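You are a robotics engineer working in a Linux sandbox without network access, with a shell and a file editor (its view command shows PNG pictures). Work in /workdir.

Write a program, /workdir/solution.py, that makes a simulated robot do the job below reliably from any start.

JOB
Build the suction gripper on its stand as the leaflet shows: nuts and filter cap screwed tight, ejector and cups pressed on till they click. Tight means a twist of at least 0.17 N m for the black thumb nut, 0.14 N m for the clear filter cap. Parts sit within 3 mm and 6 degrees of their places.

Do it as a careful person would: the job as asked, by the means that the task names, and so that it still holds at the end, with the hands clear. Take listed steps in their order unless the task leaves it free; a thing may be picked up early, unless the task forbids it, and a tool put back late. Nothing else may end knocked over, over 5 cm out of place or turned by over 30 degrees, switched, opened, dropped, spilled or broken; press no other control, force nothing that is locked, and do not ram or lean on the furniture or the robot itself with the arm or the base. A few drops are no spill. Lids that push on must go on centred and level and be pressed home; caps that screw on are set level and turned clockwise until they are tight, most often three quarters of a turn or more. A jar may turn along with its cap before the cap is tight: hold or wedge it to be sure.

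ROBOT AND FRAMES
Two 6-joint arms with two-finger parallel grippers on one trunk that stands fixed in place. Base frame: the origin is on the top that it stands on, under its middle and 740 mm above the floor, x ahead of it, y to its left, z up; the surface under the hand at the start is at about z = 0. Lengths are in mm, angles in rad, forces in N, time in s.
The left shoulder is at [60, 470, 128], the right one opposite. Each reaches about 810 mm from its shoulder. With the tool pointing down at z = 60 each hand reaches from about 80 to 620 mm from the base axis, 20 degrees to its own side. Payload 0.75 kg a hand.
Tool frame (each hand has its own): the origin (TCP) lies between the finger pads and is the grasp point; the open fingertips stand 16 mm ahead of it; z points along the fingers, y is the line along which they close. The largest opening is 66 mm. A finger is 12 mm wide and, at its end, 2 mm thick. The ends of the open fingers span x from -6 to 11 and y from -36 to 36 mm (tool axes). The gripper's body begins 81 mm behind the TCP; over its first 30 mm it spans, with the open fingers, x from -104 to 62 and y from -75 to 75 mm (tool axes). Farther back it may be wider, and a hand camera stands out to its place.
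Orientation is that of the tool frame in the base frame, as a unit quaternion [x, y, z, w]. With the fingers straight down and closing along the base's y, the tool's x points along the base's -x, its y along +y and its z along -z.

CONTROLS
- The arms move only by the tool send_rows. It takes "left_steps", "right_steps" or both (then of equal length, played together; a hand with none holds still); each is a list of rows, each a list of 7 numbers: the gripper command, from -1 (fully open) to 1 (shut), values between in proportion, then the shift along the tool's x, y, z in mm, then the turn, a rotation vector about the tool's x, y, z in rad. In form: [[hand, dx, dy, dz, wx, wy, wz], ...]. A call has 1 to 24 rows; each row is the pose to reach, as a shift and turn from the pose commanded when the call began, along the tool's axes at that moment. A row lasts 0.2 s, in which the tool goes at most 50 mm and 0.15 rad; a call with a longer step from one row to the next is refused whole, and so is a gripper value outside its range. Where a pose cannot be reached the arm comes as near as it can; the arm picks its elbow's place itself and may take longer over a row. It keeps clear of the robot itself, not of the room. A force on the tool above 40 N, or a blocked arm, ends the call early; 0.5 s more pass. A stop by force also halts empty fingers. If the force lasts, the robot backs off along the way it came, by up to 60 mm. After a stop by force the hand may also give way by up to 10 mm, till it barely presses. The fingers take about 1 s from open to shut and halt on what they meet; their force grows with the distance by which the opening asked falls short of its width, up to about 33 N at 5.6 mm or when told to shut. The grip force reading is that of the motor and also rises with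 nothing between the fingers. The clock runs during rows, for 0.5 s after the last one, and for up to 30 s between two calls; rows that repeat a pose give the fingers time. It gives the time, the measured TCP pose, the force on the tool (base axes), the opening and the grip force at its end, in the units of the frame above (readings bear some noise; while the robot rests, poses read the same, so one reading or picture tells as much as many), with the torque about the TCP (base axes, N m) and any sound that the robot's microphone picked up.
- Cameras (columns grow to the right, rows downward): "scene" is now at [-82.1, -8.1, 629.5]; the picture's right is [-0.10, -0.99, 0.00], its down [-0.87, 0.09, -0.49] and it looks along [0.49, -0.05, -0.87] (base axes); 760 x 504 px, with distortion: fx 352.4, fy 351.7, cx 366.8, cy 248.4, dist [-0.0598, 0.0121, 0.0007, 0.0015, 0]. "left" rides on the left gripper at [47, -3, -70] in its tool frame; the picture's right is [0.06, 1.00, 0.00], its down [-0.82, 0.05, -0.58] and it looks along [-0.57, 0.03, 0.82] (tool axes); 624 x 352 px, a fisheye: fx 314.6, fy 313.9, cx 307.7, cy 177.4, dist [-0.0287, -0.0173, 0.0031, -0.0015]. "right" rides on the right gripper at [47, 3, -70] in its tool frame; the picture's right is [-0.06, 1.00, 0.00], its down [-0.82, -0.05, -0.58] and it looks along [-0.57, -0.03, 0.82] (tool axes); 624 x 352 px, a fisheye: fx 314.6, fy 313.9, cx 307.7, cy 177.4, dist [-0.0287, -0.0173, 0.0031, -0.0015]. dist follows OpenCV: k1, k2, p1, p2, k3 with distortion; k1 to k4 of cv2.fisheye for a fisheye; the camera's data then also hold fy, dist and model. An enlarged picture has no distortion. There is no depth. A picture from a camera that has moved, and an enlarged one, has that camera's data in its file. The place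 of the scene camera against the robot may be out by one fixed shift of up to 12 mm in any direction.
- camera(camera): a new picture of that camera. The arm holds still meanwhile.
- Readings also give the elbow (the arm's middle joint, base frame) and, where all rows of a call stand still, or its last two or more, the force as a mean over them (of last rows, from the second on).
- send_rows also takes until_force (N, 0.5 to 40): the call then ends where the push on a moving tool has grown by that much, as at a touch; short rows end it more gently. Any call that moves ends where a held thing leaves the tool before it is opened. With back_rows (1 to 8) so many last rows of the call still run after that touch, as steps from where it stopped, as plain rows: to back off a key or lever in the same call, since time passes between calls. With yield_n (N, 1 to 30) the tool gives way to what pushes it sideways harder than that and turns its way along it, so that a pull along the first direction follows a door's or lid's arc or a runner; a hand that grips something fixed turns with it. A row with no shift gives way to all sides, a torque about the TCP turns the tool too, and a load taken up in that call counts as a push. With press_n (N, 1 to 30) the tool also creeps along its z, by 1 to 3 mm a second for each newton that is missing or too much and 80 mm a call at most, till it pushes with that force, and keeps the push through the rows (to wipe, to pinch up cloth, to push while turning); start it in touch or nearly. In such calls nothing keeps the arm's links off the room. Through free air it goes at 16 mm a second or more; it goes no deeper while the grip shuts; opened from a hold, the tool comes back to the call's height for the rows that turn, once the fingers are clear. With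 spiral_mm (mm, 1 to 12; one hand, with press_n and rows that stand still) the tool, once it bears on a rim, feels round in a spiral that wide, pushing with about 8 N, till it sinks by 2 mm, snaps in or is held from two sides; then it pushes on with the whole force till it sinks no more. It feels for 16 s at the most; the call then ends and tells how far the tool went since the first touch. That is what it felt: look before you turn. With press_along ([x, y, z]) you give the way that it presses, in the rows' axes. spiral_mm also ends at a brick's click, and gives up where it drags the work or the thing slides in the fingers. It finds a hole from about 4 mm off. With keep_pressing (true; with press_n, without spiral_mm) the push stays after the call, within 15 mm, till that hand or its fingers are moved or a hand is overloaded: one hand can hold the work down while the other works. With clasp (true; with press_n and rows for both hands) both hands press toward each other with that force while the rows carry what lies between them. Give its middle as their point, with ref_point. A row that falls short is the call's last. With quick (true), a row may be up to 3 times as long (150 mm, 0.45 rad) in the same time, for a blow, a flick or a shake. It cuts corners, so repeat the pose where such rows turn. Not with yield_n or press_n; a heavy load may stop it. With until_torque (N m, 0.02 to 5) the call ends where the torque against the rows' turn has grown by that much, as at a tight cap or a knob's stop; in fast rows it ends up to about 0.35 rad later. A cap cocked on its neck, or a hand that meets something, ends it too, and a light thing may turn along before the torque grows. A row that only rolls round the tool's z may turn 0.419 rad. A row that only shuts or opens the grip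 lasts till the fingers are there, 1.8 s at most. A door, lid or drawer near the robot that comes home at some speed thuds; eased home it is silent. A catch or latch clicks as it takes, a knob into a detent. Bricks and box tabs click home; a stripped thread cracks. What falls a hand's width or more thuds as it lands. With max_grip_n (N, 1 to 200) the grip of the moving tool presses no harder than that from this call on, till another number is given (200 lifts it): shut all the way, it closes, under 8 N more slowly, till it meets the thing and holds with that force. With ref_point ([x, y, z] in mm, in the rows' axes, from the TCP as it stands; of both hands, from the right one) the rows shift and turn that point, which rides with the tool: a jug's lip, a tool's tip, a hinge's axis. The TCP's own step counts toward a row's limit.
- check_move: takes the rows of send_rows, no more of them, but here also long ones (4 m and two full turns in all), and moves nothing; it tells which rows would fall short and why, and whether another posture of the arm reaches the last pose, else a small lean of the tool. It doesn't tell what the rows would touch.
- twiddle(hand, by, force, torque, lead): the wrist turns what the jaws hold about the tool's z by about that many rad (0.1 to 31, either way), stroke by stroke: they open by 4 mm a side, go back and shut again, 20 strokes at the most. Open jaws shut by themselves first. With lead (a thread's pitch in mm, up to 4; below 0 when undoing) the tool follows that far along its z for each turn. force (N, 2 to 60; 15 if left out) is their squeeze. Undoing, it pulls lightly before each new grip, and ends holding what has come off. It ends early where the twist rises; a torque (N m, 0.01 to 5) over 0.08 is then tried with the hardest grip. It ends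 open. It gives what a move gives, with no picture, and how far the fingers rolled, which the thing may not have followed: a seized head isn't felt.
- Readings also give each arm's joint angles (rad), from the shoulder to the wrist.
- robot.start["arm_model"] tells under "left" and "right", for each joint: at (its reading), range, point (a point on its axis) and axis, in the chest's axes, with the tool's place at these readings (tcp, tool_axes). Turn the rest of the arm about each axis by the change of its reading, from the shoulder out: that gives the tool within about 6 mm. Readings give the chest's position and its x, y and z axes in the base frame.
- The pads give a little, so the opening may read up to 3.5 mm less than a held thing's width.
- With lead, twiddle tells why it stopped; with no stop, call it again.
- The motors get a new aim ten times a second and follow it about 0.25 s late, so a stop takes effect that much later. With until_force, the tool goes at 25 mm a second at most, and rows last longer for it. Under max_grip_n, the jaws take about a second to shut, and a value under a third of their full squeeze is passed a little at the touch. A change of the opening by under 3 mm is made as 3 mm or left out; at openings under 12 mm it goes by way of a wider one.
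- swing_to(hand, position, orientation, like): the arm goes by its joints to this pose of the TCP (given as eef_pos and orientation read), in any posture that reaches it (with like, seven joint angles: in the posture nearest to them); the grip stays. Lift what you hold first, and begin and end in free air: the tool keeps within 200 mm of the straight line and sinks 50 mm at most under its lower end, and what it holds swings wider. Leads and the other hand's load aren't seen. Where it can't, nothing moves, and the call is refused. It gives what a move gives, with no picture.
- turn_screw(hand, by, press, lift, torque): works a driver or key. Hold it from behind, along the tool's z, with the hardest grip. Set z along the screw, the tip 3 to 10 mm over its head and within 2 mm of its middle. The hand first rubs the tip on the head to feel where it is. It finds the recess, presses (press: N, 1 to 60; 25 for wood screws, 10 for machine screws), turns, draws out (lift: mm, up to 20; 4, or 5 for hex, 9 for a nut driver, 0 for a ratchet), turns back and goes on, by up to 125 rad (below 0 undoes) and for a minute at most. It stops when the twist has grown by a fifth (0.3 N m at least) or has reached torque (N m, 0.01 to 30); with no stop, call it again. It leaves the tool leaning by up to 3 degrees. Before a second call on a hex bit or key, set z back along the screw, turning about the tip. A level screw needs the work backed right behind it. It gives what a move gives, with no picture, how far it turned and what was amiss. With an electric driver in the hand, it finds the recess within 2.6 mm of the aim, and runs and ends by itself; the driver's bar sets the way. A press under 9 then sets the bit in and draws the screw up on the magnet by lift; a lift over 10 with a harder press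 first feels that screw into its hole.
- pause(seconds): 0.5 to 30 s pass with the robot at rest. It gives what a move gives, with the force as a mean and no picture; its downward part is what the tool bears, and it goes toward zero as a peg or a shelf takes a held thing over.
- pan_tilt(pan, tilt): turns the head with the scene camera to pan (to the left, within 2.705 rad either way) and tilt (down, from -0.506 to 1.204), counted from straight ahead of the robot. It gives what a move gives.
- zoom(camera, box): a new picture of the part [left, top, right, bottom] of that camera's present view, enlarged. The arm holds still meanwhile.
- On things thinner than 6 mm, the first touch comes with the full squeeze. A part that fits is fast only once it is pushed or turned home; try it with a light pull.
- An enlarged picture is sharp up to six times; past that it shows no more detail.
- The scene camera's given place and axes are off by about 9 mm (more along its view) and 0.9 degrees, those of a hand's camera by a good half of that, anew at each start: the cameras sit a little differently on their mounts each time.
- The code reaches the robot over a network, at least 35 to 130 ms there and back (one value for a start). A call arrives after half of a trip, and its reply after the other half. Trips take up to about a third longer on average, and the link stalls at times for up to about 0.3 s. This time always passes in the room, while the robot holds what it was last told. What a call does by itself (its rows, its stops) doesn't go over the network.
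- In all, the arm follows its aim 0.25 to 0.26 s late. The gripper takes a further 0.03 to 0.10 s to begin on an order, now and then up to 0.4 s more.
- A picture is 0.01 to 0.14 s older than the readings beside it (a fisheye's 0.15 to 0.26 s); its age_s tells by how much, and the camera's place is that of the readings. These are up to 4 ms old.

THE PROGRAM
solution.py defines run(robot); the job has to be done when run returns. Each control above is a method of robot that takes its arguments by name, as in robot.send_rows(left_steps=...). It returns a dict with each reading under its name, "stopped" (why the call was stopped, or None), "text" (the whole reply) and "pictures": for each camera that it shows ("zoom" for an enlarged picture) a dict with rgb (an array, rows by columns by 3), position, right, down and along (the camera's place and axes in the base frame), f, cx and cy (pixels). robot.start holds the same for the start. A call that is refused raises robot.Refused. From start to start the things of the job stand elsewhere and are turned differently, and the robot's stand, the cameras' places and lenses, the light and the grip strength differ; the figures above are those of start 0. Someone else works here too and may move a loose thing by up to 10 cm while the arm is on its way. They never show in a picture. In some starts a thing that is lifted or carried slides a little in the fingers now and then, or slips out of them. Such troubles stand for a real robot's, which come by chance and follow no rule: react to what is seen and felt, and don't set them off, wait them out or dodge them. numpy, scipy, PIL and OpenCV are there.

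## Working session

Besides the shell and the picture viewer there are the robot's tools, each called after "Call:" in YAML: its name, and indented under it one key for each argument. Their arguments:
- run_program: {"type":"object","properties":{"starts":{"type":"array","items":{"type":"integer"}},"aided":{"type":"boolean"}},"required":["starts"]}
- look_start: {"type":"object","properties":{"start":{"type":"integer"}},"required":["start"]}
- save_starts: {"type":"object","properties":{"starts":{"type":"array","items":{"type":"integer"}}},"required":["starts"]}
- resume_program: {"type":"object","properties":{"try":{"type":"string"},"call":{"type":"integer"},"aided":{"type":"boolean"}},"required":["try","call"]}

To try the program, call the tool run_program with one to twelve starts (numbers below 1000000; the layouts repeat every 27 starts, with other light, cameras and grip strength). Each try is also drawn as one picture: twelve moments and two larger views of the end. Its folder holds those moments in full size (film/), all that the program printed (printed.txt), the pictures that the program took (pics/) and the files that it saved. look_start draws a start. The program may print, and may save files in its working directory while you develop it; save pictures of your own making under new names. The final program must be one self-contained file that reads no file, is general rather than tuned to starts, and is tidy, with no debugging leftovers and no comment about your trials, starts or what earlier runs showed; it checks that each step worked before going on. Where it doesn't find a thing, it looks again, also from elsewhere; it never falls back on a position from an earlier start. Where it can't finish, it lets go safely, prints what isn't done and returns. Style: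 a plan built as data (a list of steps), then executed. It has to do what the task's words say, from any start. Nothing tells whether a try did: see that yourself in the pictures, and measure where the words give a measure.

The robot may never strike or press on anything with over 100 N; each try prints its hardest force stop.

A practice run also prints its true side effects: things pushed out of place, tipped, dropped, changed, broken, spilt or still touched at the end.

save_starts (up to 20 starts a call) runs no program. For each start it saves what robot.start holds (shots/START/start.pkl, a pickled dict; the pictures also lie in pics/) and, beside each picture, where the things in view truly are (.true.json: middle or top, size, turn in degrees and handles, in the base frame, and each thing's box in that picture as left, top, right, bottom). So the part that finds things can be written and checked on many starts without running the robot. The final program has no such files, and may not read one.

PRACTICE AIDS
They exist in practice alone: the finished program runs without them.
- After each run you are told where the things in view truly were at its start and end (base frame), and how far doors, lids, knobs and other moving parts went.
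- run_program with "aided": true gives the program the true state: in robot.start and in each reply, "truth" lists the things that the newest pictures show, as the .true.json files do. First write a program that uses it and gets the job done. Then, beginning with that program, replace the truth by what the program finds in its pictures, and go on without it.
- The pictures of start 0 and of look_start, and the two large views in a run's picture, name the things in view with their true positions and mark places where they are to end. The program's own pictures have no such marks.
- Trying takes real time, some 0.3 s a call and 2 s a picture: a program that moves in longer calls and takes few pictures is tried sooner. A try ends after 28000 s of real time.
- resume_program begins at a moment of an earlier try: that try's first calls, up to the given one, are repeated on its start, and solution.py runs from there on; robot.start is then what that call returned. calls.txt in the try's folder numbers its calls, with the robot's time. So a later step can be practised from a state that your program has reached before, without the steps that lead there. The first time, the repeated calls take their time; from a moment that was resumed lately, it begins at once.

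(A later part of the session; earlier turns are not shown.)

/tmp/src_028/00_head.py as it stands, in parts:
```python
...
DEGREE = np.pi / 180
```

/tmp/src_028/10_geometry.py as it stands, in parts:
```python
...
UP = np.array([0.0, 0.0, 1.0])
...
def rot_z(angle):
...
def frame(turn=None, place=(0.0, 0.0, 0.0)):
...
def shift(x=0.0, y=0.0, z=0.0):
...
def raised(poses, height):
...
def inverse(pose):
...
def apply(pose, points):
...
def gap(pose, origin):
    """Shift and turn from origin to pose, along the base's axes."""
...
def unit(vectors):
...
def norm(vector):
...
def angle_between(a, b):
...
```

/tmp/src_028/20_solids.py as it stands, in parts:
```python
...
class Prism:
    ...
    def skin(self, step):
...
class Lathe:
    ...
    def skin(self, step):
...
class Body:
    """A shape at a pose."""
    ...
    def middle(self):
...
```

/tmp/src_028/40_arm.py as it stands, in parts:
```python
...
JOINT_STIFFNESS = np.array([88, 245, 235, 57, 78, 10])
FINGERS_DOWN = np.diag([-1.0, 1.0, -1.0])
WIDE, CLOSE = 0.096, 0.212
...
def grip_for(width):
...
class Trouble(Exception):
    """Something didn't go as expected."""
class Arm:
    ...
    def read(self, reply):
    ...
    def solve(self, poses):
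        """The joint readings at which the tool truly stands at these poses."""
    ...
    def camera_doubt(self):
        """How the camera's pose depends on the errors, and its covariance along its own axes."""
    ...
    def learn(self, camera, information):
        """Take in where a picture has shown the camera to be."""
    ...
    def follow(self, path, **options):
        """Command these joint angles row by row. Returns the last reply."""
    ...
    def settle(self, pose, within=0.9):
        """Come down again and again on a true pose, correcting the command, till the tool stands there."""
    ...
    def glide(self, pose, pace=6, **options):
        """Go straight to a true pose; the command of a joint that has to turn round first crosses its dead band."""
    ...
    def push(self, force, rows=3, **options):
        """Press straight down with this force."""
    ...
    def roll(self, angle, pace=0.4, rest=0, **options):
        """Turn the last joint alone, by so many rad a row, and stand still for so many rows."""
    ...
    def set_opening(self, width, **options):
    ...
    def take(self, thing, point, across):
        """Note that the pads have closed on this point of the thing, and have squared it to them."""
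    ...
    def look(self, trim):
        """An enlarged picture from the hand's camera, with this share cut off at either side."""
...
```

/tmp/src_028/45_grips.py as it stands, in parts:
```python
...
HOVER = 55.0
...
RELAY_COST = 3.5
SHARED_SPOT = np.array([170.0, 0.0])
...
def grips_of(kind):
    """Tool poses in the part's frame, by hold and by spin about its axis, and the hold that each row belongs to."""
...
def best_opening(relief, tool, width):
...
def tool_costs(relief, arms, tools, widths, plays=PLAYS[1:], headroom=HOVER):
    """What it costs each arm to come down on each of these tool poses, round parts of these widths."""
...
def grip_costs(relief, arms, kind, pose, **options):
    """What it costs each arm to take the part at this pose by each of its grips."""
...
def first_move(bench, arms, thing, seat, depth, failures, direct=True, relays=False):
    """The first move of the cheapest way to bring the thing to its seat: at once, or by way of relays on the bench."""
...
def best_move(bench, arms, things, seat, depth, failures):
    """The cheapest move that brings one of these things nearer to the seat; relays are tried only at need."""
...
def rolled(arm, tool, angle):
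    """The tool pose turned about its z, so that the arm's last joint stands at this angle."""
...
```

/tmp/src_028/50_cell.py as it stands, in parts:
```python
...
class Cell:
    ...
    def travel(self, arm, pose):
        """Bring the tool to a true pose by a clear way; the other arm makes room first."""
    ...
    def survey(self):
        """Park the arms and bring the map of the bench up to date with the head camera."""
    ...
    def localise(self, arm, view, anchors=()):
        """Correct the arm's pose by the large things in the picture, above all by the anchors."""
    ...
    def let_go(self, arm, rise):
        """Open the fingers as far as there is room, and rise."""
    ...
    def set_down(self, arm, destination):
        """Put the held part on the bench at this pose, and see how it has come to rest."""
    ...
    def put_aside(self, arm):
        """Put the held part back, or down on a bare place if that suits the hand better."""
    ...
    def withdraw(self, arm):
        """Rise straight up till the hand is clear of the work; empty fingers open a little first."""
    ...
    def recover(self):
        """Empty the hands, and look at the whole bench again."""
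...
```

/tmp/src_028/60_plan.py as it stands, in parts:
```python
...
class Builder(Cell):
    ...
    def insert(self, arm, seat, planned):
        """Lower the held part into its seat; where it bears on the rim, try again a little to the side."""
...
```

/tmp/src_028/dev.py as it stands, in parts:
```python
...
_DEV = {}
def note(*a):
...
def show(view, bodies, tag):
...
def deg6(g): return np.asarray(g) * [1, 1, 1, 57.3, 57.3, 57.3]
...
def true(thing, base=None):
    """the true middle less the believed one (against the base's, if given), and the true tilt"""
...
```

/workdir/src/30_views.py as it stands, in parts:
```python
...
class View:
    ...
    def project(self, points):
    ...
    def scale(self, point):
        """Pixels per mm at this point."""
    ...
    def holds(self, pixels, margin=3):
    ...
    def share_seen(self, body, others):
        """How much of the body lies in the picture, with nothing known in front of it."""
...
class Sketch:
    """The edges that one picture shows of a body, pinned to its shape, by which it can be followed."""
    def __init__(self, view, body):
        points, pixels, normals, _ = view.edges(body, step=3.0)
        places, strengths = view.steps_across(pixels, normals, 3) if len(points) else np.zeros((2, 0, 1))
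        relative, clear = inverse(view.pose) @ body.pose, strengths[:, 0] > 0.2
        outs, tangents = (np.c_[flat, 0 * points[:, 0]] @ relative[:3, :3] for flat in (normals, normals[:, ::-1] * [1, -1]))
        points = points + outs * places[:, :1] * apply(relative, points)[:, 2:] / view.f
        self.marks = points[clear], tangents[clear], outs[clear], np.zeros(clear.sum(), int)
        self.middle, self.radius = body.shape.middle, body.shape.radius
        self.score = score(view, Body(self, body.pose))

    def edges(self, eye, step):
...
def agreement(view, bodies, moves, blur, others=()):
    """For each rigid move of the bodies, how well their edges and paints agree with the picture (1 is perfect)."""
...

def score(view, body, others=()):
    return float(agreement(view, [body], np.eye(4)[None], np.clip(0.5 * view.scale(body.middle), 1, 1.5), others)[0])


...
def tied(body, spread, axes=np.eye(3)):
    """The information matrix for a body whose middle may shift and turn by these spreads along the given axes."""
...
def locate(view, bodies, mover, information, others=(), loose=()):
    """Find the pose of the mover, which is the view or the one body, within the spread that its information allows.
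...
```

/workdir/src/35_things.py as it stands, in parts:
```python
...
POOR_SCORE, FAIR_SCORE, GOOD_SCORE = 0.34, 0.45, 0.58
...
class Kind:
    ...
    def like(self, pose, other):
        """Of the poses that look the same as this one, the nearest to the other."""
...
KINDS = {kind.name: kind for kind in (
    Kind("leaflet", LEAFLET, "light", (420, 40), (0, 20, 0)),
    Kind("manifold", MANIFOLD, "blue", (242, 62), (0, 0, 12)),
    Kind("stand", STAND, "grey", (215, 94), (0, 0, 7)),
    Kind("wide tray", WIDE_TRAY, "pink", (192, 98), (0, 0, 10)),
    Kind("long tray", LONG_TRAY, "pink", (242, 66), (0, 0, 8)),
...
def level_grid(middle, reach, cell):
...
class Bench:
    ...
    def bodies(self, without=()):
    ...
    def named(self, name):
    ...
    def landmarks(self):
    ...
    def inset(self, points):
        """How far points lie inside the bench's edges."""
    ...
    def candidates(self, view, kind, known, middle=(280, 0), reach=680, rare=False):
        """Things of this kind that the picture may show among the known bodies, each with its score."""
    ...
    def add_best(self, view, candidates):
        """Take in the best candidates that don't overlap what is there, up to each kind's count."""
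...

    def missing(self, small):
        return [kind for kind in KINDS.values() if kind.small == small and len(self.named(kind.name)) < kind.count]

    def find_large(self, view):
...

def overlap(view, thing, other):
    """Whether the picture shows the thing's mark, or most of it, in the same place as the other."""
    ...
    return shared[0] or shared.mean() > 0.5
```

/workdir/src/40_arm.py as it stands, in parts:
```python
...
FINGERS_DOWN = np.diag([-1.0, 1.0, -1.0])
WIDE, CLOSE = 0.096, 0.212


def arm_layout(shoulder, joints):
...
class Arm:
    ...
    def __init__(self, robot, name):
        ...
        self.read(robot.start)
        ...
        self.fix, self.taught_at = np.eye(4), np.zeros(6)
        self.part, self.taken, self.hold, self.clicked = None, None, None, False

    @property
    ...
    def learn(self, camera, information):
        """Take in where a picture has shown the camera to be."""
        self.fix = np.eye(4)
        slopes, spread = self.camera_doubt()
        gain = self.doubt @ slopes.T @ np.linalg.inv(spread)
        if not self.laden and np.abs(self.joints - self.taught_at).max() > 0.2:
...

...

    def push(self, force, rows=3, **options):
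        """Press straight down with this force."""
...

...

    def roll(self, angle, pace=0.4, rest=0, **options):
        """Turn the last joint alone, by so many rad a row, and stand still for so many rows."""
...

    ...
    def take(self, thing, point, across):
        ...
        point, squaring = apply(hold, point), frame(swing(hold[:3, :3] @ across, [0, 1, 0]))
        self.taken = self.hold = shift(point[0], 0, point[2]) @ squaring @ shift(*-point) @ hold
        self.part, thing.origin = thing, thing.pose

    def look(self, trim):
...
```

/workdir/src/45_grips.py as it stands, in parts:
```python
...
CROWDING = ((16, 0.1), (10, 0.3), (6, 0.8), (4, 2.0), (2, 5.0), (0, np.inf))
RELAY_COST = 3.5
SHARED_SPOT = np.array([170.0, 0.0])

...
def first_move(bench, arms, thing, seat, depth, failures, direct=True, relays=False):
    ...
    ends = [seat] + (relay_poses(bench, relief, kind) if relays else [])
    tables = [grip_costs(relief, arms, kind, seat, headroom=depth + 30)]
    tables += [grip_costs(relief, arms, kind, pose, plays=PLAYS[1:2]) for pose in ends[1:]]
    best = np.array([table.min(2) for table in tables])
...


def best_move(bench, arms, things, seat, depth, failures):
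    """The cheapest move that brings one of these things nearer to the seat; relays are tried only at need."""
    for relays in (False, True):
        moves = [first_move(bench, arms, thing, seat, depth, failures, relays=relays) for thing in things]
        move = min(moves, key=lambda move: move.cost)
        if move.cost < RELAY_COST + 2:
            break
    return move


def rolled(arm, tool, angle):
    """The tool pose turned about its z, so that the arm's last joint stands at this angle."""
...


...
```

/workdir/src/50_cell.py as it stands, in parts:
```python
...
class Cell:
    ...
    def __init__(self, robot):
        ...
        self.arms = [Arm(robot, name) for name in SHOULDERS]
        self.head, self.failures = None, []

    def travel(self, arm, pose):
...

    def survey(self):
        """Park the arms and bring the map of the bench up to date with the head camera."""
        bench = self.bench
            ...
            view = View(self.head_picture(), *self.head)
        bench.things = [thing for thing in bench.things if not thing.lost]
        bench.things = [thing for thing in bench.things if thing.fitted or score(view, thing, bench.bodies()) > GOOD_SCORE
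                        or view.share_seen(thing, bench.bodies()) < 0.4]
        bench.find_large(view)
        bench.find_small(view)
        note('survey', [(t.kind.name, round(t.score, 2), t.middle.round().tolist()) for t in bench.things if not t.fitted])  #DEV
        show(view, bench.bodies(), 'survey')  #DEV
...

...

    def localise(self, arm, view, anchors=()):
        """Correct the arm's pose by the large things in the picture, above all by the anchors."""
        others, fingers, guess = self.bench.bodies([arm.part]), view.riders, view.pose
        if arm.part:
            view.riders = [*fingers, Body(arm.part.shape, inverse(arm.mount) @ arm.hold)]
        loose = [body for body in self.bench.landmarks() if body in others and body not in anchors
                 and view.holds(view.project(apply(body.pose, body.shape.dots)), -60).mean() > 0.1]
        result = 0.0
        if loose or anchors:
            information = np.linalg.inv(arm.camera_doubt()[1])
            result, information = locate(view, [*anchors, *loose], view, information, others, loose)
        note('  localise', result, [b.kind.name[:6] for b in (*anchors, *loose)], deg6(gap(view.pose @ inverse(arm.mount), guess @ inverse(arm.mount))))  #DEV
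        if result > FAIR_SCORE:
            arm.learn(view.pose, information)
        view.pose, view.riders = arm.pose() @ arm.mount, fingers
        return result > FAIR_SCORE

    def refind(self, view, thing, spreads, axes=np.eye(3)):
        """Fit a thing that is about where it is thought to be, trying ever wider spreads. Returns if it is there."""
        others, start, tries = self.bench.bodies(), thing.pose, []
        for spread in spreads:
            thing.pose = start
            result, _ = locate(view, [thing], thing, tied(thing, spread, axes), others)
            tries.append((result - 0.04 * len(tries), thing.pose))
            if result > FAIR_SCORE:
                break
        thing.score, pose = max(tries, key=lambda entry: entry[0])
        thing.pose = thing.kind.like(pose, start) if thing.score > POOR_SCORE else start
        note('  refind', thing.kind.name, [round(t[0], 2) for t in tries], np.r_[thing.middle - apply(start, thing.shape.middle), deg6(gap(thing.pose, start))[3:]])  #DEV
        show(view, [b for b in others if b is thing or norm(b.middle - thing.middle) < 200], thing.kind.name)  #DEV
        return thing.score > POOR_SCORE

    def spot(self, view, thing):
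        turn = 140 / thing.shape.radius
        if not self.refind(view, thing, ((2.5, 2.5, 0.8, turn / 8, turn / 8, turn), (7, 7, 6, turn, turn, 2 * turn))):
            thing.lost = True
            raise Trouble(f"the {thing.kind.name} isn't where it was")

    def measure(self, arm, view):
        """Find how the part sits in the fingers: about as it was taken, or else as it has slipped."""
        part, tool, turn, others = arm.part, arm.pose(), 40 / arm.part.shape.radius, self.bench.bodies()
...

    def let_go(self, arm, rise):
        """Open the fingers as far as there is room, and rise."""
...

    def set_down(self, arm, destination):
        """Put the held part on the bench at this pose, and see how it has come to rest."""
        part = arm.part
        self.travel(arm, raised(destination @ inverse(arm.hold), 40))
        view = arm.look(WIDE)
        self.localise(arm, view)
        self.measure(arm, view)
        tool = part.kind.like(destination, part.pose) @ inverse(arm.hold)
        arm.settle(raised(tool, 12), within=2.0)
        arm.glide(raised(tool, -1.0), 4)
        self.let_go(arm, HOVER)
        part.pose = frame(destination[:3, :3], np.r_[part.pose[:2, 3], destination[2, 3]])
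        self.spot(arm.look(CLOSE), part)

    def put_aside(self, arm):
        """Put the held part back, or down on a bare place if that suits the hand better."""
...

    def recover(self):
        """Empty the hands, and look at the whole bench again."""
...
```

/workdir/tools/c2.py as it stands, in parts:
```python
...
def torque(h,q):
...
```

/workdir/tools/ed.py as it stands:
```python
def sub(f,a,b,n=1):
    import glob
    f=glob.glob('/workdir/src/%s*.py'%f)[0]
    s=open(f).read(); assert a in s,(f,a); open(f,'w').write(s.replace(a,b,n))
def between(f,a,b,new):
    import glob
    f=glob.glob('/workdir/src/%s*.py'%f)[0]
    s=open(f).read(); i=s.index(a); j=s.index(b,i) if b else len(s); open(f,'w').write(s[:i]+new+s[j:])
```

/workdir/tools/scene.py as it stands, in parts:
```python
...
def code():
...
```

```bash
cd /workdir; python3 - <<'E'
exec(open('/workdir/tools/ed.py').read())
sub('30','''        self.score = score(view, Body(self, body.pose))
''','''        self.score = max(score(view, Body(self, body.pose)), 0.2)
''')
sub('30','''def score(view, body, others=()):
    return float(agreement(view, [body], np.eye(4)[None], np.clip(0.5 * view.scale(body.middle), 1, 1.5), others)[0])
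''','''def score(view, body, others=()):
    return float(agreement(view, [body], np.eye(4)[None], np.clip(0.5 * view.scale(body.middle), 1, 1.5), others)[0])
''')
open('/workdir/src/30_views.py','a').write('''

def pursue(view, body, spreads, axes, others, enough):
    """Fit a body that is about where it is thought to be, within ever wider spreads till its score is enough."""
    start, tries = body.pose, []
    for spread in spreads:
        body.pose = start
        result, _ = locate(view, [body], body, tied(body, spread, axes), others)
        tries.append((result - 0.08 * enough * len(tries), result, body.pose))
        if result > enough:
            break
    _, result, body.pose = max(tries, key=lambda entry: entry[0])
    _DEV['tries'] = [round(t[1], 2) for t in tries]  #DEV
    return result
''')
# ---- arm
sub('40','''        self.part, self.taken, self.hold, self.clicked = None, None, None, False
''','''        self.part, self.hold, self.sketch, self.sketched_at, self.clicked = None, None, None, 0.0, False
''')
between('40','    def push(self, force','    def roll(self','''    def slopes(self):
        """How the tool shifts and turns with each joint."""
        return np.array([gap(self.pose(self.joints + 1e-5 * row), self.pose()) / 1e-5 for row in np.eye(6)])

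    def lead(self, wrench):
        """How far the joints' commands have to lead for the tool to press with this force and torque."""
        return self.slopes() @ (wrench / [1000, 1000, 1000, 1, 1, 1]) / JOINT_STIFFNESS

    def lower(self, way, near):
        """Go straight down by this way, step by step; where the tool is held up, feel round for the way on.

        Within `near` of the end it feels round only a little.
        """
        top, lag, asked, circled = self.pose(), self.aim - self.joints, 0.0, 0
        for _ in range(int(way / STEP) + 8):
            asked, before = asked + STEP, self.pose()[2, 3]
            aim = self.solve(raised(top, -asked)) + lag
            self.follow([(self.aim + aim) / 2, aim, aim])
            sunk = top[2, 3] - self.pose()[2, 3]
            note('   lower', asked, deg6(gap(self.pose(), top)), self.wrench[:3])  #DEV
            if sunk > way + STEP:
                break
            if before - self.pose()[2, 3] < STEP / 3:
                circled += 1
                centre = self.solve(raised(top, -sunk)) + lag
                if sunk > way - 2.5 or circled > 3 or not self.feel_round(centre, (1,) if sunk > way - near else (1, 3, 5)):
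                    break
                asked = top[2, 3] - self.pose()[2, 3]
        self.follow([self.joints + lag] * 2)

    def feel_round(self, centre, radii):
        """Bear down lightly and lead the tool round in a spiral, by the wrist alone. Returns whether it sank."""
        height, centre = self.pose()[2, 3], centre + self.lead(np.r_[-LIGHT_PUSH * UP, 0, 0, 0])
        sway, turns = np.linalg.pinv(self.slopes()[3:, [0, 1, 5]])[:2], np.linspace(0, 2, 21)
        for radius in radii:
            spiral = (radius + turns)[:, None] * np.c_[np.cos(2 * np.pi * turns), np.sin(2 * np.pi * turns)]
            self.follow([centre, *(centre + np.pad(spiral @ sway, ((0, 0), (3, 0)))), centre, centre])
            note('   circle', radius, self.pose()[2, 3] - height, self.wrench[:3])  #DEV
            if self.pose()[2, 3] < height - 2:
                return True
        return False

    def press(self, force):
        """Lead the command of each joint on, till the tool bears straight down with this force and no other."""
        pose = self.pose()  #DEV
        lead = self.lead(self.wrench - np.r_[force * UP, 0, 0, 0])
        self.follow([self.aim + share * lead for share in (0.3, 0.6, 0.8, 1, 1, 1, 1)])
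        note('   press', force, self.wrench[:3], deg6(gap(self.pose(), pose)), self.opening, 'SNAP' * self.clicked)  #DEV

''')
sub('40','''WIDE, CLOSE = 0.096, 0.212
''','''WIDE, CLOSE = 0.096, 0.212
STEP, LIGHT_PUSH = 4.5, 5.0
''')
sub('40','''        self.taken = self.hold = shift(point[0], 0, point[2]) @ squaring @ shift(*-point) @ hold
        self.part, thing.origin = thing, thing.pose
''','''        self.hold = shift(point[0], 0, point[2]) @ squaring @ shift(*-point) @ hold
        self.part, self.sketch, thing.origin = thing, None, thing.pose
''')
sub('40','''        self.fix = np.eye(4)
        slopes, spread = self.camera_doubt()
''','''        slopes, spread = self.camera_doubt()
''')
# ---- grips: end-on views cost more at the seat; things in the way go first
sub('45','''    tables = [grip_costs(relief, arms, kind, seat, headroom=depth + 30)]
''','''    sights = unit(grips[:, 0] @ np.r_[arms[0].mount[:3, 3], 1] * [1, 1, 1, 0])
    tables = [grip_costs(relief, arms, kind, seat, headroom=depth + 30) + END_ON_COST * (sights[:, 2:3] > 0.95) * kind.small]
''')
sub('45','RELAY_COST = 3.5\n','RELAY_COST, END_ON_COST = 3.5, 4.0\n')
E
python3 - <<'E'
import sys; sys.path.insert(0,'/workdir/tools')
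from scene import *
m=code()
for name in ('plunger','nut','filter','cap','cup','ejector'):
    g,h=m.grips_of(m.KINDS[name]); s=m.unit((g[:,0]@np.r_[47,0,-70,1])[:,:3])
    k=[i for i in range(len(h)) if h[i] is h[0] and -g[i,0,2,2]>0.55]
    print(name,[(round(np.degrees(np.arccos(-g[i,0,2,2]))),round(np.degrees(np.arccos(s[i,2])))) for i in k][:16])
E
```

```text
plunger [(52, 61), (45, 55), (38, 49), (30, 44), (23, 38), (15, 32), (8, 27), (0, 21), (8, 16), (15, 11), (23, 5), (30, 0), (38, 5), (45, 11), (52, 16)]
nut [(52, 75), (45, 68), (38, 61), (30, 54), (23, 47), (15, 40), (8, 33), (0, 26), (8, 19), (15, 13), (23, 6), (30, 1), (38, 8), (45, 14), (52, 21)]
filter [(52, 74), (45, 67), (38, 60), (30, 53), (23, 46), (15, 39), (8, 32), (0, 26), (8, 19), (15, 13), (23, 6), (30, 0), (38, 7), (45, 14), (52, 20)]
cap [(52, 68), (45, 62), (38, 55), (30, 49), (23, 42), (15, 36), (8, 30), (0, 24), (8, 18), (15, 12), (23, 6), (30, 0), (38, 6), (45, 12), (52, 18)]
cup [(52, 72), (45, 65), (38, 58), (30, 51), (23, 44), (15, 38), (8, 31), (0, 25), (8, 18), (15, 12), (23, 6), (30, 0), (38, 7), (45, 13), (52, 19)]
ejector [(52, 68), (52, 18), (45, 61), (45, 12), (38, 54), (38, 6), (30, 48), (30, 0), (23, 42), (23, 5), (15, 35), (15, 11), (8, 29), (8, 17), (0, 23), (0, 23)]
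```

```bash
cd /workdir; python3 - <<'E'
exec(open('/workdir/tools/ed.py').read())
sub('45','''    sights = unit(grips[:, 0] @ np.r_[arms[0].mount[:3, 3], 1] * [1, 1, 1, 0])
    tables = [grip_costs(relief, arms, kind, seat, headroom=depth + 30) + END_ON_COST * (sights[:, 2:3] > 0.95) * kind.small]
''','''    end_on = kind.small & (grips[:, :, 2, :3] @ unit(arms[0].mount[:3, 3]) > np.cos(20 * DEGREE))
    tables = [grip_costs(relief, arms, kind, seat, headroom=depth + 30) + END_ON_COST * end_on]
''')
between('45','def best_move(','def rolled(','''def best_move(bench, arms, things, seat, depth, failures):
    """The cheapest move that brings one of these things nearer to the seat; relays are tried only at need."""
    for relays in (False, True):
        moves = [first_move(bench, arms, thing, seat, depth, failures, relays=relays) for thing in things]
        move = min(moves, key=lambda move: move.cost)
        if move.cost < RELAY_COST + 2:
            break
    return move


''')
between('50','    def localise(self','    def let_go(self','''    def localise(self, arm, view, anchors=()):
        """Correct the arm's pose by the large things in the picture, above all by the anchors."""
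        others, fingers, fix = self.bench.bodies([arm.part]), view.riders, arm.fix
        guess = view.pose  #DEV
        arm.fix = np.eye(4)
        view.pose = arm.pose() @ arm.mount
        if arm.part:
            view.riders = [*fingers, Body(arm.part.shape, inverse(arm.mount) @ arm.hold)]
        loose = [body for body in self.bench.landmarks() if body in others and body not in anchors
                 and view.holds(view.project(apply(body.pose, body.shape.dots)), -60).mean() > 0.1]
        result = 0.0
        if loose or anchors:
            information = np.linalg.inv(arm.camera_doubt()[1])
            result, information = locate(view, [*anchors, *loose], view, information, others, loose)
        note('  localise', result, ''.join(b.kind.name[0] for b in (*anchors, *loose)), deg6(gap(view.pose @ inverse(arm.mount), arm.pose())))  #DEV
        if result > FAIR_SCORE:
            arm.learn(view.pose, information)
        else:
            arm.fix = fix
        view.pose, view.riders = arm.pose() @ arm.mount, fingers
        if arm.part:
            arm.part.pose = arm.pose() @ arm.hold
        return result > FAIR_SCORE

    def refind(self, view, thing, spreads, axes=np.eye(3)):
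        """Fit a thing that is about where it is thought to be. Returns whether it is there."""
        start = thing.pose
        thing.score = pursue(view, thing, spreads, axes, self.bench.bodies(), FAIR_SCORE)
        thing.pose = thing.kind.like(thing.pose, start) if thing.score > POOR_SCORE else start
        note('  refind', thing.kind.name, _DEV['tries'], np.r_[thing.middle - apply(start, thing.shape.middle), deg6(gap(thing.pose, start))[3:]], true(thing))  #DEV
        show(view, [b for b in self.bench.bodies() if b is thing or norm(b.middle - thing.middle) < 200], thing.kind.name)  #DEV
        return thing.score > POOR_SCORE

    def spot(self, view, thing):
        """Find a loose thing again; where it isn't clearly as it was, try all the ways in which it may rest."""
        turn, start = 140 / thing.shape.radius, thing.pose
        self.refind(view, thing, [(2.5, 2.5, 0.8, turn / 8, turn / 8, turn), (6, 6, 1.2, turn / 8, turn / 8, 2 * turn)])
        for rare in (False, True):
            if thing.score < (FAIR_SCORE if rare else GOOD_SCORE):
                known, reach = self.bench.bodies([thing]), thing.shape.radius + 30
                for rival in self.bench.candidates(view, thing.kind, known, thing.middle, reach, rare):
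                    if rival.score > max(thing.score + 0.06, FAIR_SCORE):
                        note('  rival', rival.score, rival.middle - thing.middle, angle_between(rival.pose[:3, 2], thing.pose[:3, 2]), true(rival))  #DEV
                        thing.pose, thing.score = thing.kind.like(rival.pose, start), rival.score
        if thing.score < POOR_SCORE:
            thing.lost = True
            raise Trouble(f"the {thing.kind.name} isn't where it was")

    def measure(self, arm, view):
        """Find how the part sits in the fingers: follow its sketch, or else fit its drawing and sketch it anew."""
        part, tool, turn = arm.part, arm.pose(), 40 / arm.part.shape.radius
        spreads = [(1.2, 0.4, 1.2, turn / 3, turn, turn / 3), (3, 0.4, 3, turn / 3, 2 * turn, turn / 3),
                   (4, 0.6, 4, turn / 2, 8 * turn, turn / 2)]
        if arm.sketch and abs(arm.opening - arm.sketched_at) < 1.5:
            trace, best = Body(arm.sketch, part.pose), arm.sketch.score
            unmoved = score(view, trace)
            result = pursue(view, trace, spreads, tool[:3, :3], (), 0.88 * best)
            if result > 0.72 * best:
                was = part.pose  #DEV
                if result > unmoved + 0.05 * best:
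                    part.pose, arm.hold = trace.pose, inverse(tool) @ trace.pose
                note('  follow', part.kind.name, unmoved / best, np.array(_DEV['tries']) / best * 100, deg6(gap(part.pose, was)) if part.pose is not was else '', arm.opening)  #DEV
                show(view, [b for b in self.bench.bodies() if norm(b.middle - part.middle) < 200], 'held')  #DEV
                return
            note('  sketch lost', unmoved / best, np.array(_DEV['tries']) / best * 100)  #DEV
        self.refind(view, part, spreads, tool[:3, :3])
        arm.hold, arm.sketch, arm.sketched_at = inverse(tool) @ part.pose, Sketch(view, part), arm.opening

    def pick(self, move):
        """Take the thing as planned. Returns False, with nothing taken, if it lies otherwise than was thought."""
        arm, thing = move.arm, move.thing
        note(' plan', arm.name, thing.kind.name, move.cost, thing.middle.round(), 'final' if move.final else move.destination[:3, 3].round(), 'w', move.hold.width, 'tilts', [round(np.degrees(np.arccos(-(p @ move.grip)[2, 2].clip(-1, 1)))) for p in (thing.pose, move.destination)])  #DEV
        if np.isinf(move.cost):
            raise Trouble(f"there is no way to get hold of the {thing.kind.name}")
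        planned = thing.pose @ move.grip
        opening = best_opening(self.bench.relief([thing]), planned, move.hold.width)
        arm.grip = grip_for(opening)
        self.travel(arm, raised(planned, HOVER))
        height = min(thing.skin[:, 2].max() - planned[2, 3] + 25, 42)
        for attempt in range(4):
            view = arm.look(CLOSE if attempt else WIDE)
            if not attempt:
                self.localise(arm, view)
            self.spot(view, thing)
            tool = thing.pose @ move.grip
            if norm(gap(tool, planned) * [1, 1, 1, 30, 30, 30]) > 6 + 3 * attempt:
                return False
            if attempt and norm(gap(tool, arm.pose())[:2]) < 1.5:
                break
            arm.settle(raised(tool, height), within=1.0)
        arm.glide(tool)
        note('  at grip', deg6(gap(arm.pose(), tool)))  #DEV
        reply = arm.set_opening(0, max_grip_n=thing.kind.squeeze)
        note('  shut', arm.opening, reply[arm.name + '_grip_force'], deg6(gap(arm.pose(), tool)))  #DEV
        if not move.hold.width - 8 < arm.opening < move.hold.width + 4:
            self.failures.append(planned)
            arm.set_opening(opening)
            raise Trouble(f"the fingers didn't close on the {thing.kind.name} as they should")
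        arm.take(thing, move.hold.point, move.grip[:3, 1])
        self.measure(arm, arm.look(CLOSE))
        arm.glide(raised(arm.pose(), HOVER), 12)
        return True

''')
between('50','    def set_down(self','    def put_aside(self','''    def set_down(self, arm, destination):
        """Put the held part on the bench at this pose, and see how it has come to rest."""
        part = arm.part
        self.travel(arm, raised(destination @ inverse(arm.hold), 35))
        self.localise(arm, arm.look(WIDE))
        self.measure(arm, arm.look(CLOSE))
        arm.settle(raised(part.kind.like(destination, part.pose) @ inverse(arm.hold), 8), within=2.0)
        arm.lower((arm.pose() @ arm.hold)[2, 3] - destination[2, 3], feel=False)
        self.let_go(arm, HOVER)
        part.pose = frame(part.kind.like(destination, part.pose)[:3, :3], np.r_[part.pose[:2, 3], destination[2, 3]])
        self.spot(arm.look(CLOSE), part)

''')
between('50','    def recover(self',None,'''    def recover(self, hints=()):
        """Empty the hands, and look at the whole bench again."""
        for arm in self.arms:
            self.withdraw(arm)
            if arm.part:
                self.put_aside(arm)
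        self.survey(hints)

    def search(self, kind):
        """Look for a thing of this kind with the hand cameras, beginning at the middle of the bench."""
        bench, relief = self.bench, self.bench.relief()
        spots = [spot for spot in level_grid((260, 0, 0), 480, 160).reshape(-1, 3) if bench.inset(spot) > 0]
        for number, spot in enumerate(sorted(spots, key=lambda spot: norm(spot[:2] - self.last_place))):
            yaws = np.arange(0, 360, 30) * DEGREE
            tools = np.array([frame(rot_z(yaw) @ FINGERS_DOWN, spot + rot_z(yaw) @ (-70, 0, 130)) for yaw in yaws])
            costs = tool_costs(relief, self.arms, tools, np.full(len(tools), 52.0), headroom=0) + np.cos(yaws) / 2
            side, best = np.unravel_index(costs.argmin(), costs.shape)
            if np.isfinite(costs.min()):
                arm = self.arms[side]
                arm.grip = -1.0
                self.travel(arm, tools[best])
                view = arm.look(WIDE)
                self.localise(arm, view)
                bench.find(view, [kind], middle=spot, reach=200)
                show(view, bench.bodies(), 'search')  #DEV
                if bench.loose(kind.name):
                    return
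        raise Trouble(f"no {kind.name} is to be seen")

    def line_up(self, arm, seat, anchors, heights):
        """Bring the held part straight over its seat, at each of these heights in turn."""
        part = arm.part
        for attempt in range(len(heights) + 3):
            view = arm.look(CLOSE)
            self.localise(arm, view, anchors)
            self.measure(arm, view)
            home = part.kind.like(seat, part.pose)
            miss = gap(part.pose, home)
            note('  line up', deg6(miss), true(part, anchors[0]))  #DEV
            if attempt >= len(heights) and norm(miss * np.r_[1, 1, 0, [part.shape.radius / 2] * 3]) < 1.1:
                break
            arm.settle(raised(home @ inverse(arm.hold), heights[min(attempt, len(heights) - 1)]))
''')
sub('50','''        self.head, self.failures = None, []
''','''        self.head, self.failures, self.last_place = None, [], SHARED_SPOT
''')
sub('50','''    def survey(self):
        """Park the arms and bring the map of the bench up to date with the head camera."""''','''    def survey(self, hints=()):
        """Park the arms and bring the map up to date with the head camera; hints are things that may be there."""''')
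between('50','        bench.things = [thing for thing in bench.things if not thing.lost]',"        note('survey'",'''        bench.update(view, hints)
''')
sub('50','''        bench.find_large(view)
        for reaches''','''        bench.find(view, [kind for kind in KINDS.values() if not kind.small])
        for reaches''')
between('35','    def missing(self','def overlap(','''    def find(self, view, kinds, **region):
        """Take in the missing things of these kinds that the picture shows; large ones first, rare rests last."""
        groups = [[kind] for kind in kinds if not kind.small] + [[kind for kind in kinds if kind.small]]
        for group, rare in itertools.product(groups, (False, True)):
            self.add_best(view, [thing for kind in group if len(self.named(kind.name)) < kind.count
                                 for thing in self.candidates(view, kind, self.bodies(), rare=rare, **region)])

    def update(self, view, hints):
        """Drop the loose things that are gone from their places, and find them again."""
        self.things = [thing for thing in self.things if not thing.lost]
        known = self.bodies()
        self.things = [thing for thing in self.things
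                       if thing.fitted or score(view, thing, known) > GOOD_SCORE or view.share_seen(thing, known) < 0.4]
        for hint in hints:
            hint.score = pursue(view, hint, [(1.5, 1.5, 3, 1, 1, 1)], np.eye(3), self.bodies(), GOOD_SCORE)
        self.add_best(view, [hint for hint in hints if hint.score > GOOD_SCORE])
        self.find(view, KINDS.values())


''')
sub('40','''    def lower(self, way, near):
        """Go straight down by this way, step by step; where the tool is held up, feel round for the way on.

        Within `near` of the end it feels round only a little.
        """''','''    def lower(self, way, near=0.0, feel=True):
        """Go straight down by about this way, step by step, till the tool is held up.

        Short of the end it then feels round for a way on; if it is near the end, only a little.
        """''')
sub('40','''                circled += 1
                centre = self.solve(raised(top, -sunk)) + lag
                if sunk > way - 2.5 or circled > 3 or not self.feel_round(centre, (1,) if sunk > way - near else (1, 3, 5)):
                    break
                asked = top[2, 3] - self.pose()[2, 3]
''','''                centre, radii = self.solve(raised(top, -sunk)) + lag, (1,) if sunk > way - near else (1, 3, 5)
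                if not (feel and sunk < way - 2.5 and circled < 3 and self.feel_round(centre, radii)):
                    break
                asked, circled = top[2, 3] - self.pose()[2, 3], circled + 1
''')
E
grep -n "rare\|levels" src/35_things.py | head -30
```

```text
12:    def __init__(self, name, shape, paint, patch, mark, count=1, rests=(np.eye(3),), rare=(), folds=1, lift=0):
16:        self.rests, self.rare = ([self.resting(turn) for turn in turns] for turns in (rests, rare))
160:    def candidates(self, view, kind, known, middle=(280, 0), reach=680, rare=False):
166:        levels = sorted(top for top in tops | {0} if top < 70) if kind.small else [kind.lift]
178:            for rest, level in itertools.product(kind.rare if rare else kind.rests, levels):
188:                lean = 8 if rare else 0.05
189:                fit([view], [thing], {thing: tied(thing, (4, 4, 0.05 + rare, lean, lean, 10))}, near, (7, 4, 2))
190:                thing.score = score(view, thing, near) - 0.05 * rare - self.misfit(thing, ground)
222:        """Take in the missing things of these kinds that the picture shows; large ones first, rare rests last."""
224:        for group, rare in itertools.product(groups, (False, True)):
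226:                                 for thing in self.candidates(view, kind, self.bodies(), rare=rare, **region)])
```

```bash
cd /workdir; ls; ls src; wc -l src/*; cat build.sh
```

```text
build.sh
exp
pics
runs
shots
solution.py
src
start0
tools
00_head.py
10_geometry.py
20_solids.py
25_drawings.py
30_views.py
35_things.py
40_arm.py
45_grips.py
50_cell.py
60_plan.py
dev.py
kin0.py
    17 src/00_head.py
    92 src/10_geometry.py
   177 src/20_solids.py
    78 src/25_drawings.py
   305 src/30_views.py
   243 src/35_things.py
   294 src/40_arm.py
   186 src/45_grips.py
   275 src/50_cell.py
   189 src/60_plan.py
   100 src/dev.py
    42 src/kin0.py
  1998 total
#!/bin/bash
# build.sh [run step]  -> development solution.py
cd /workdir
{ for f in src/[0-9][0-9]_*.py; do cat $f; echo; echo; done; if [ -n "$1" ]; then echo "_RESUME = ('$1', $2)"; else echo "_RESUME = None"; fi; cat src/dev.py; cat ${EXTRA:-/dev/null}; } > solution.py
python3 -c "import ast;ast.parse(open('/workdir/solution.py').read())" && python3 -m pyflakes solution.py 2>/dev/null | head
```

```bash
cd /workdir; cat src/00_*.py src/10_*.py
```

```text
"""Builds the suction gripper on its stand, as its leaflet shows.

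The head camera surveys the bench and the hand cameras correct the arms' readings. Each part is found by fitting
its drawing to the pictures, stood up if it lies, measured in the fingers, lined up by sight and then pushed or
screwed home. PLAN, at the end, lists the steps; each is checked before the next one begins.
"""
import collections
import functools
import itertools

import cv2
import numpy as np
from scipy.linalg import block_diag
from scipy.spatial import ConvexHull
from scipy.spatial.transform import Rotation

DEGREE = np.pi / 180
# ---------------------------------------------------------------- rigid motions

UP = np.array([0.0, 0.0, 1.0])


def rot(vector):
    return cv2.Rodrigues(np.asarray(vector, float))[0]


def rot_x(angle):
    return rot([angle, 0.0, 0.0])


def rot_y(angle):
    return rot([0.0, angle, 0.0])


def rot_z(angle):
    return rot([0.0, 0.0, angle])


def turn_of(matrix):
    return Rotation.from_matrix(matrix[:3, :3]).as_rotvec()


def frame(turn=None, place=(0.0, 0.0, 0.0)):
    pose = np.eye(4)
    if turn is not None:
        pose[:3, :3] = turn
    pose[:3, 3] = place
    return pose


def shift(x=0.0, y=0.0, z=0.0):
    return frame(None, (x, y, z))


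def raised(poses, height):
    return shift(z=height) @ poses


def inverse(pose):
    return frame(pose[:3, :3].T, -pose[:3, :3].T @ pose[:3, 3])


def apply(pose, points):
    return np.asarray(points, float) @ pose[:3, :3].T + pose[:3, 3]


def nudged(pose, step):
    """The pose after a small shift and turn along its own axes."""
    return pose @ frame(rot(step[3:]), step[:3])


def offset(pose, origin):
    """Shift and turn from origin to pose, along the axes of origin."""
    relative = inverse(origin) @ pose
    return np.r_[relative[:3, 3], turn_of(relative)]


def gap(pose, origin):
    """Shift and turn from origin to pose, along the base's axes."""
    return np.r_[pose[:3, 3] - origin[:3, 3], turn_of(pose[:3, :3] @ origin[:3, :3].T)]


def unit(vectors):
    vectors = np.asarray(vectors, float)
    return vectors / np.maximum(np.linalg.norm(vectors, axis=-1, keepdims=True), 1e-9)


def norm(vector):
    return float(np.linalg.norm(vector))


def wrap(angle):
    return (angle + np.pi) % (2 * np.pi) - np.pi


def angle_between(a, b):
    return float(np.arccos(np.clip(unit(a) @ unit(b), -1, 1)))


def swing(a, b):
    """The shortest turn that takes direction a to direction b."""
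    axis = np.cross(a, b)
    if norm(axis) < 1e-9:
        axis = np.cross(a, [0.6, 0.8, 0.01])
    return rot(unit(axis) * angle_between(a, b))


def heading(vector):
    return float(np.arctan2(vector[1], vector[0]))
```

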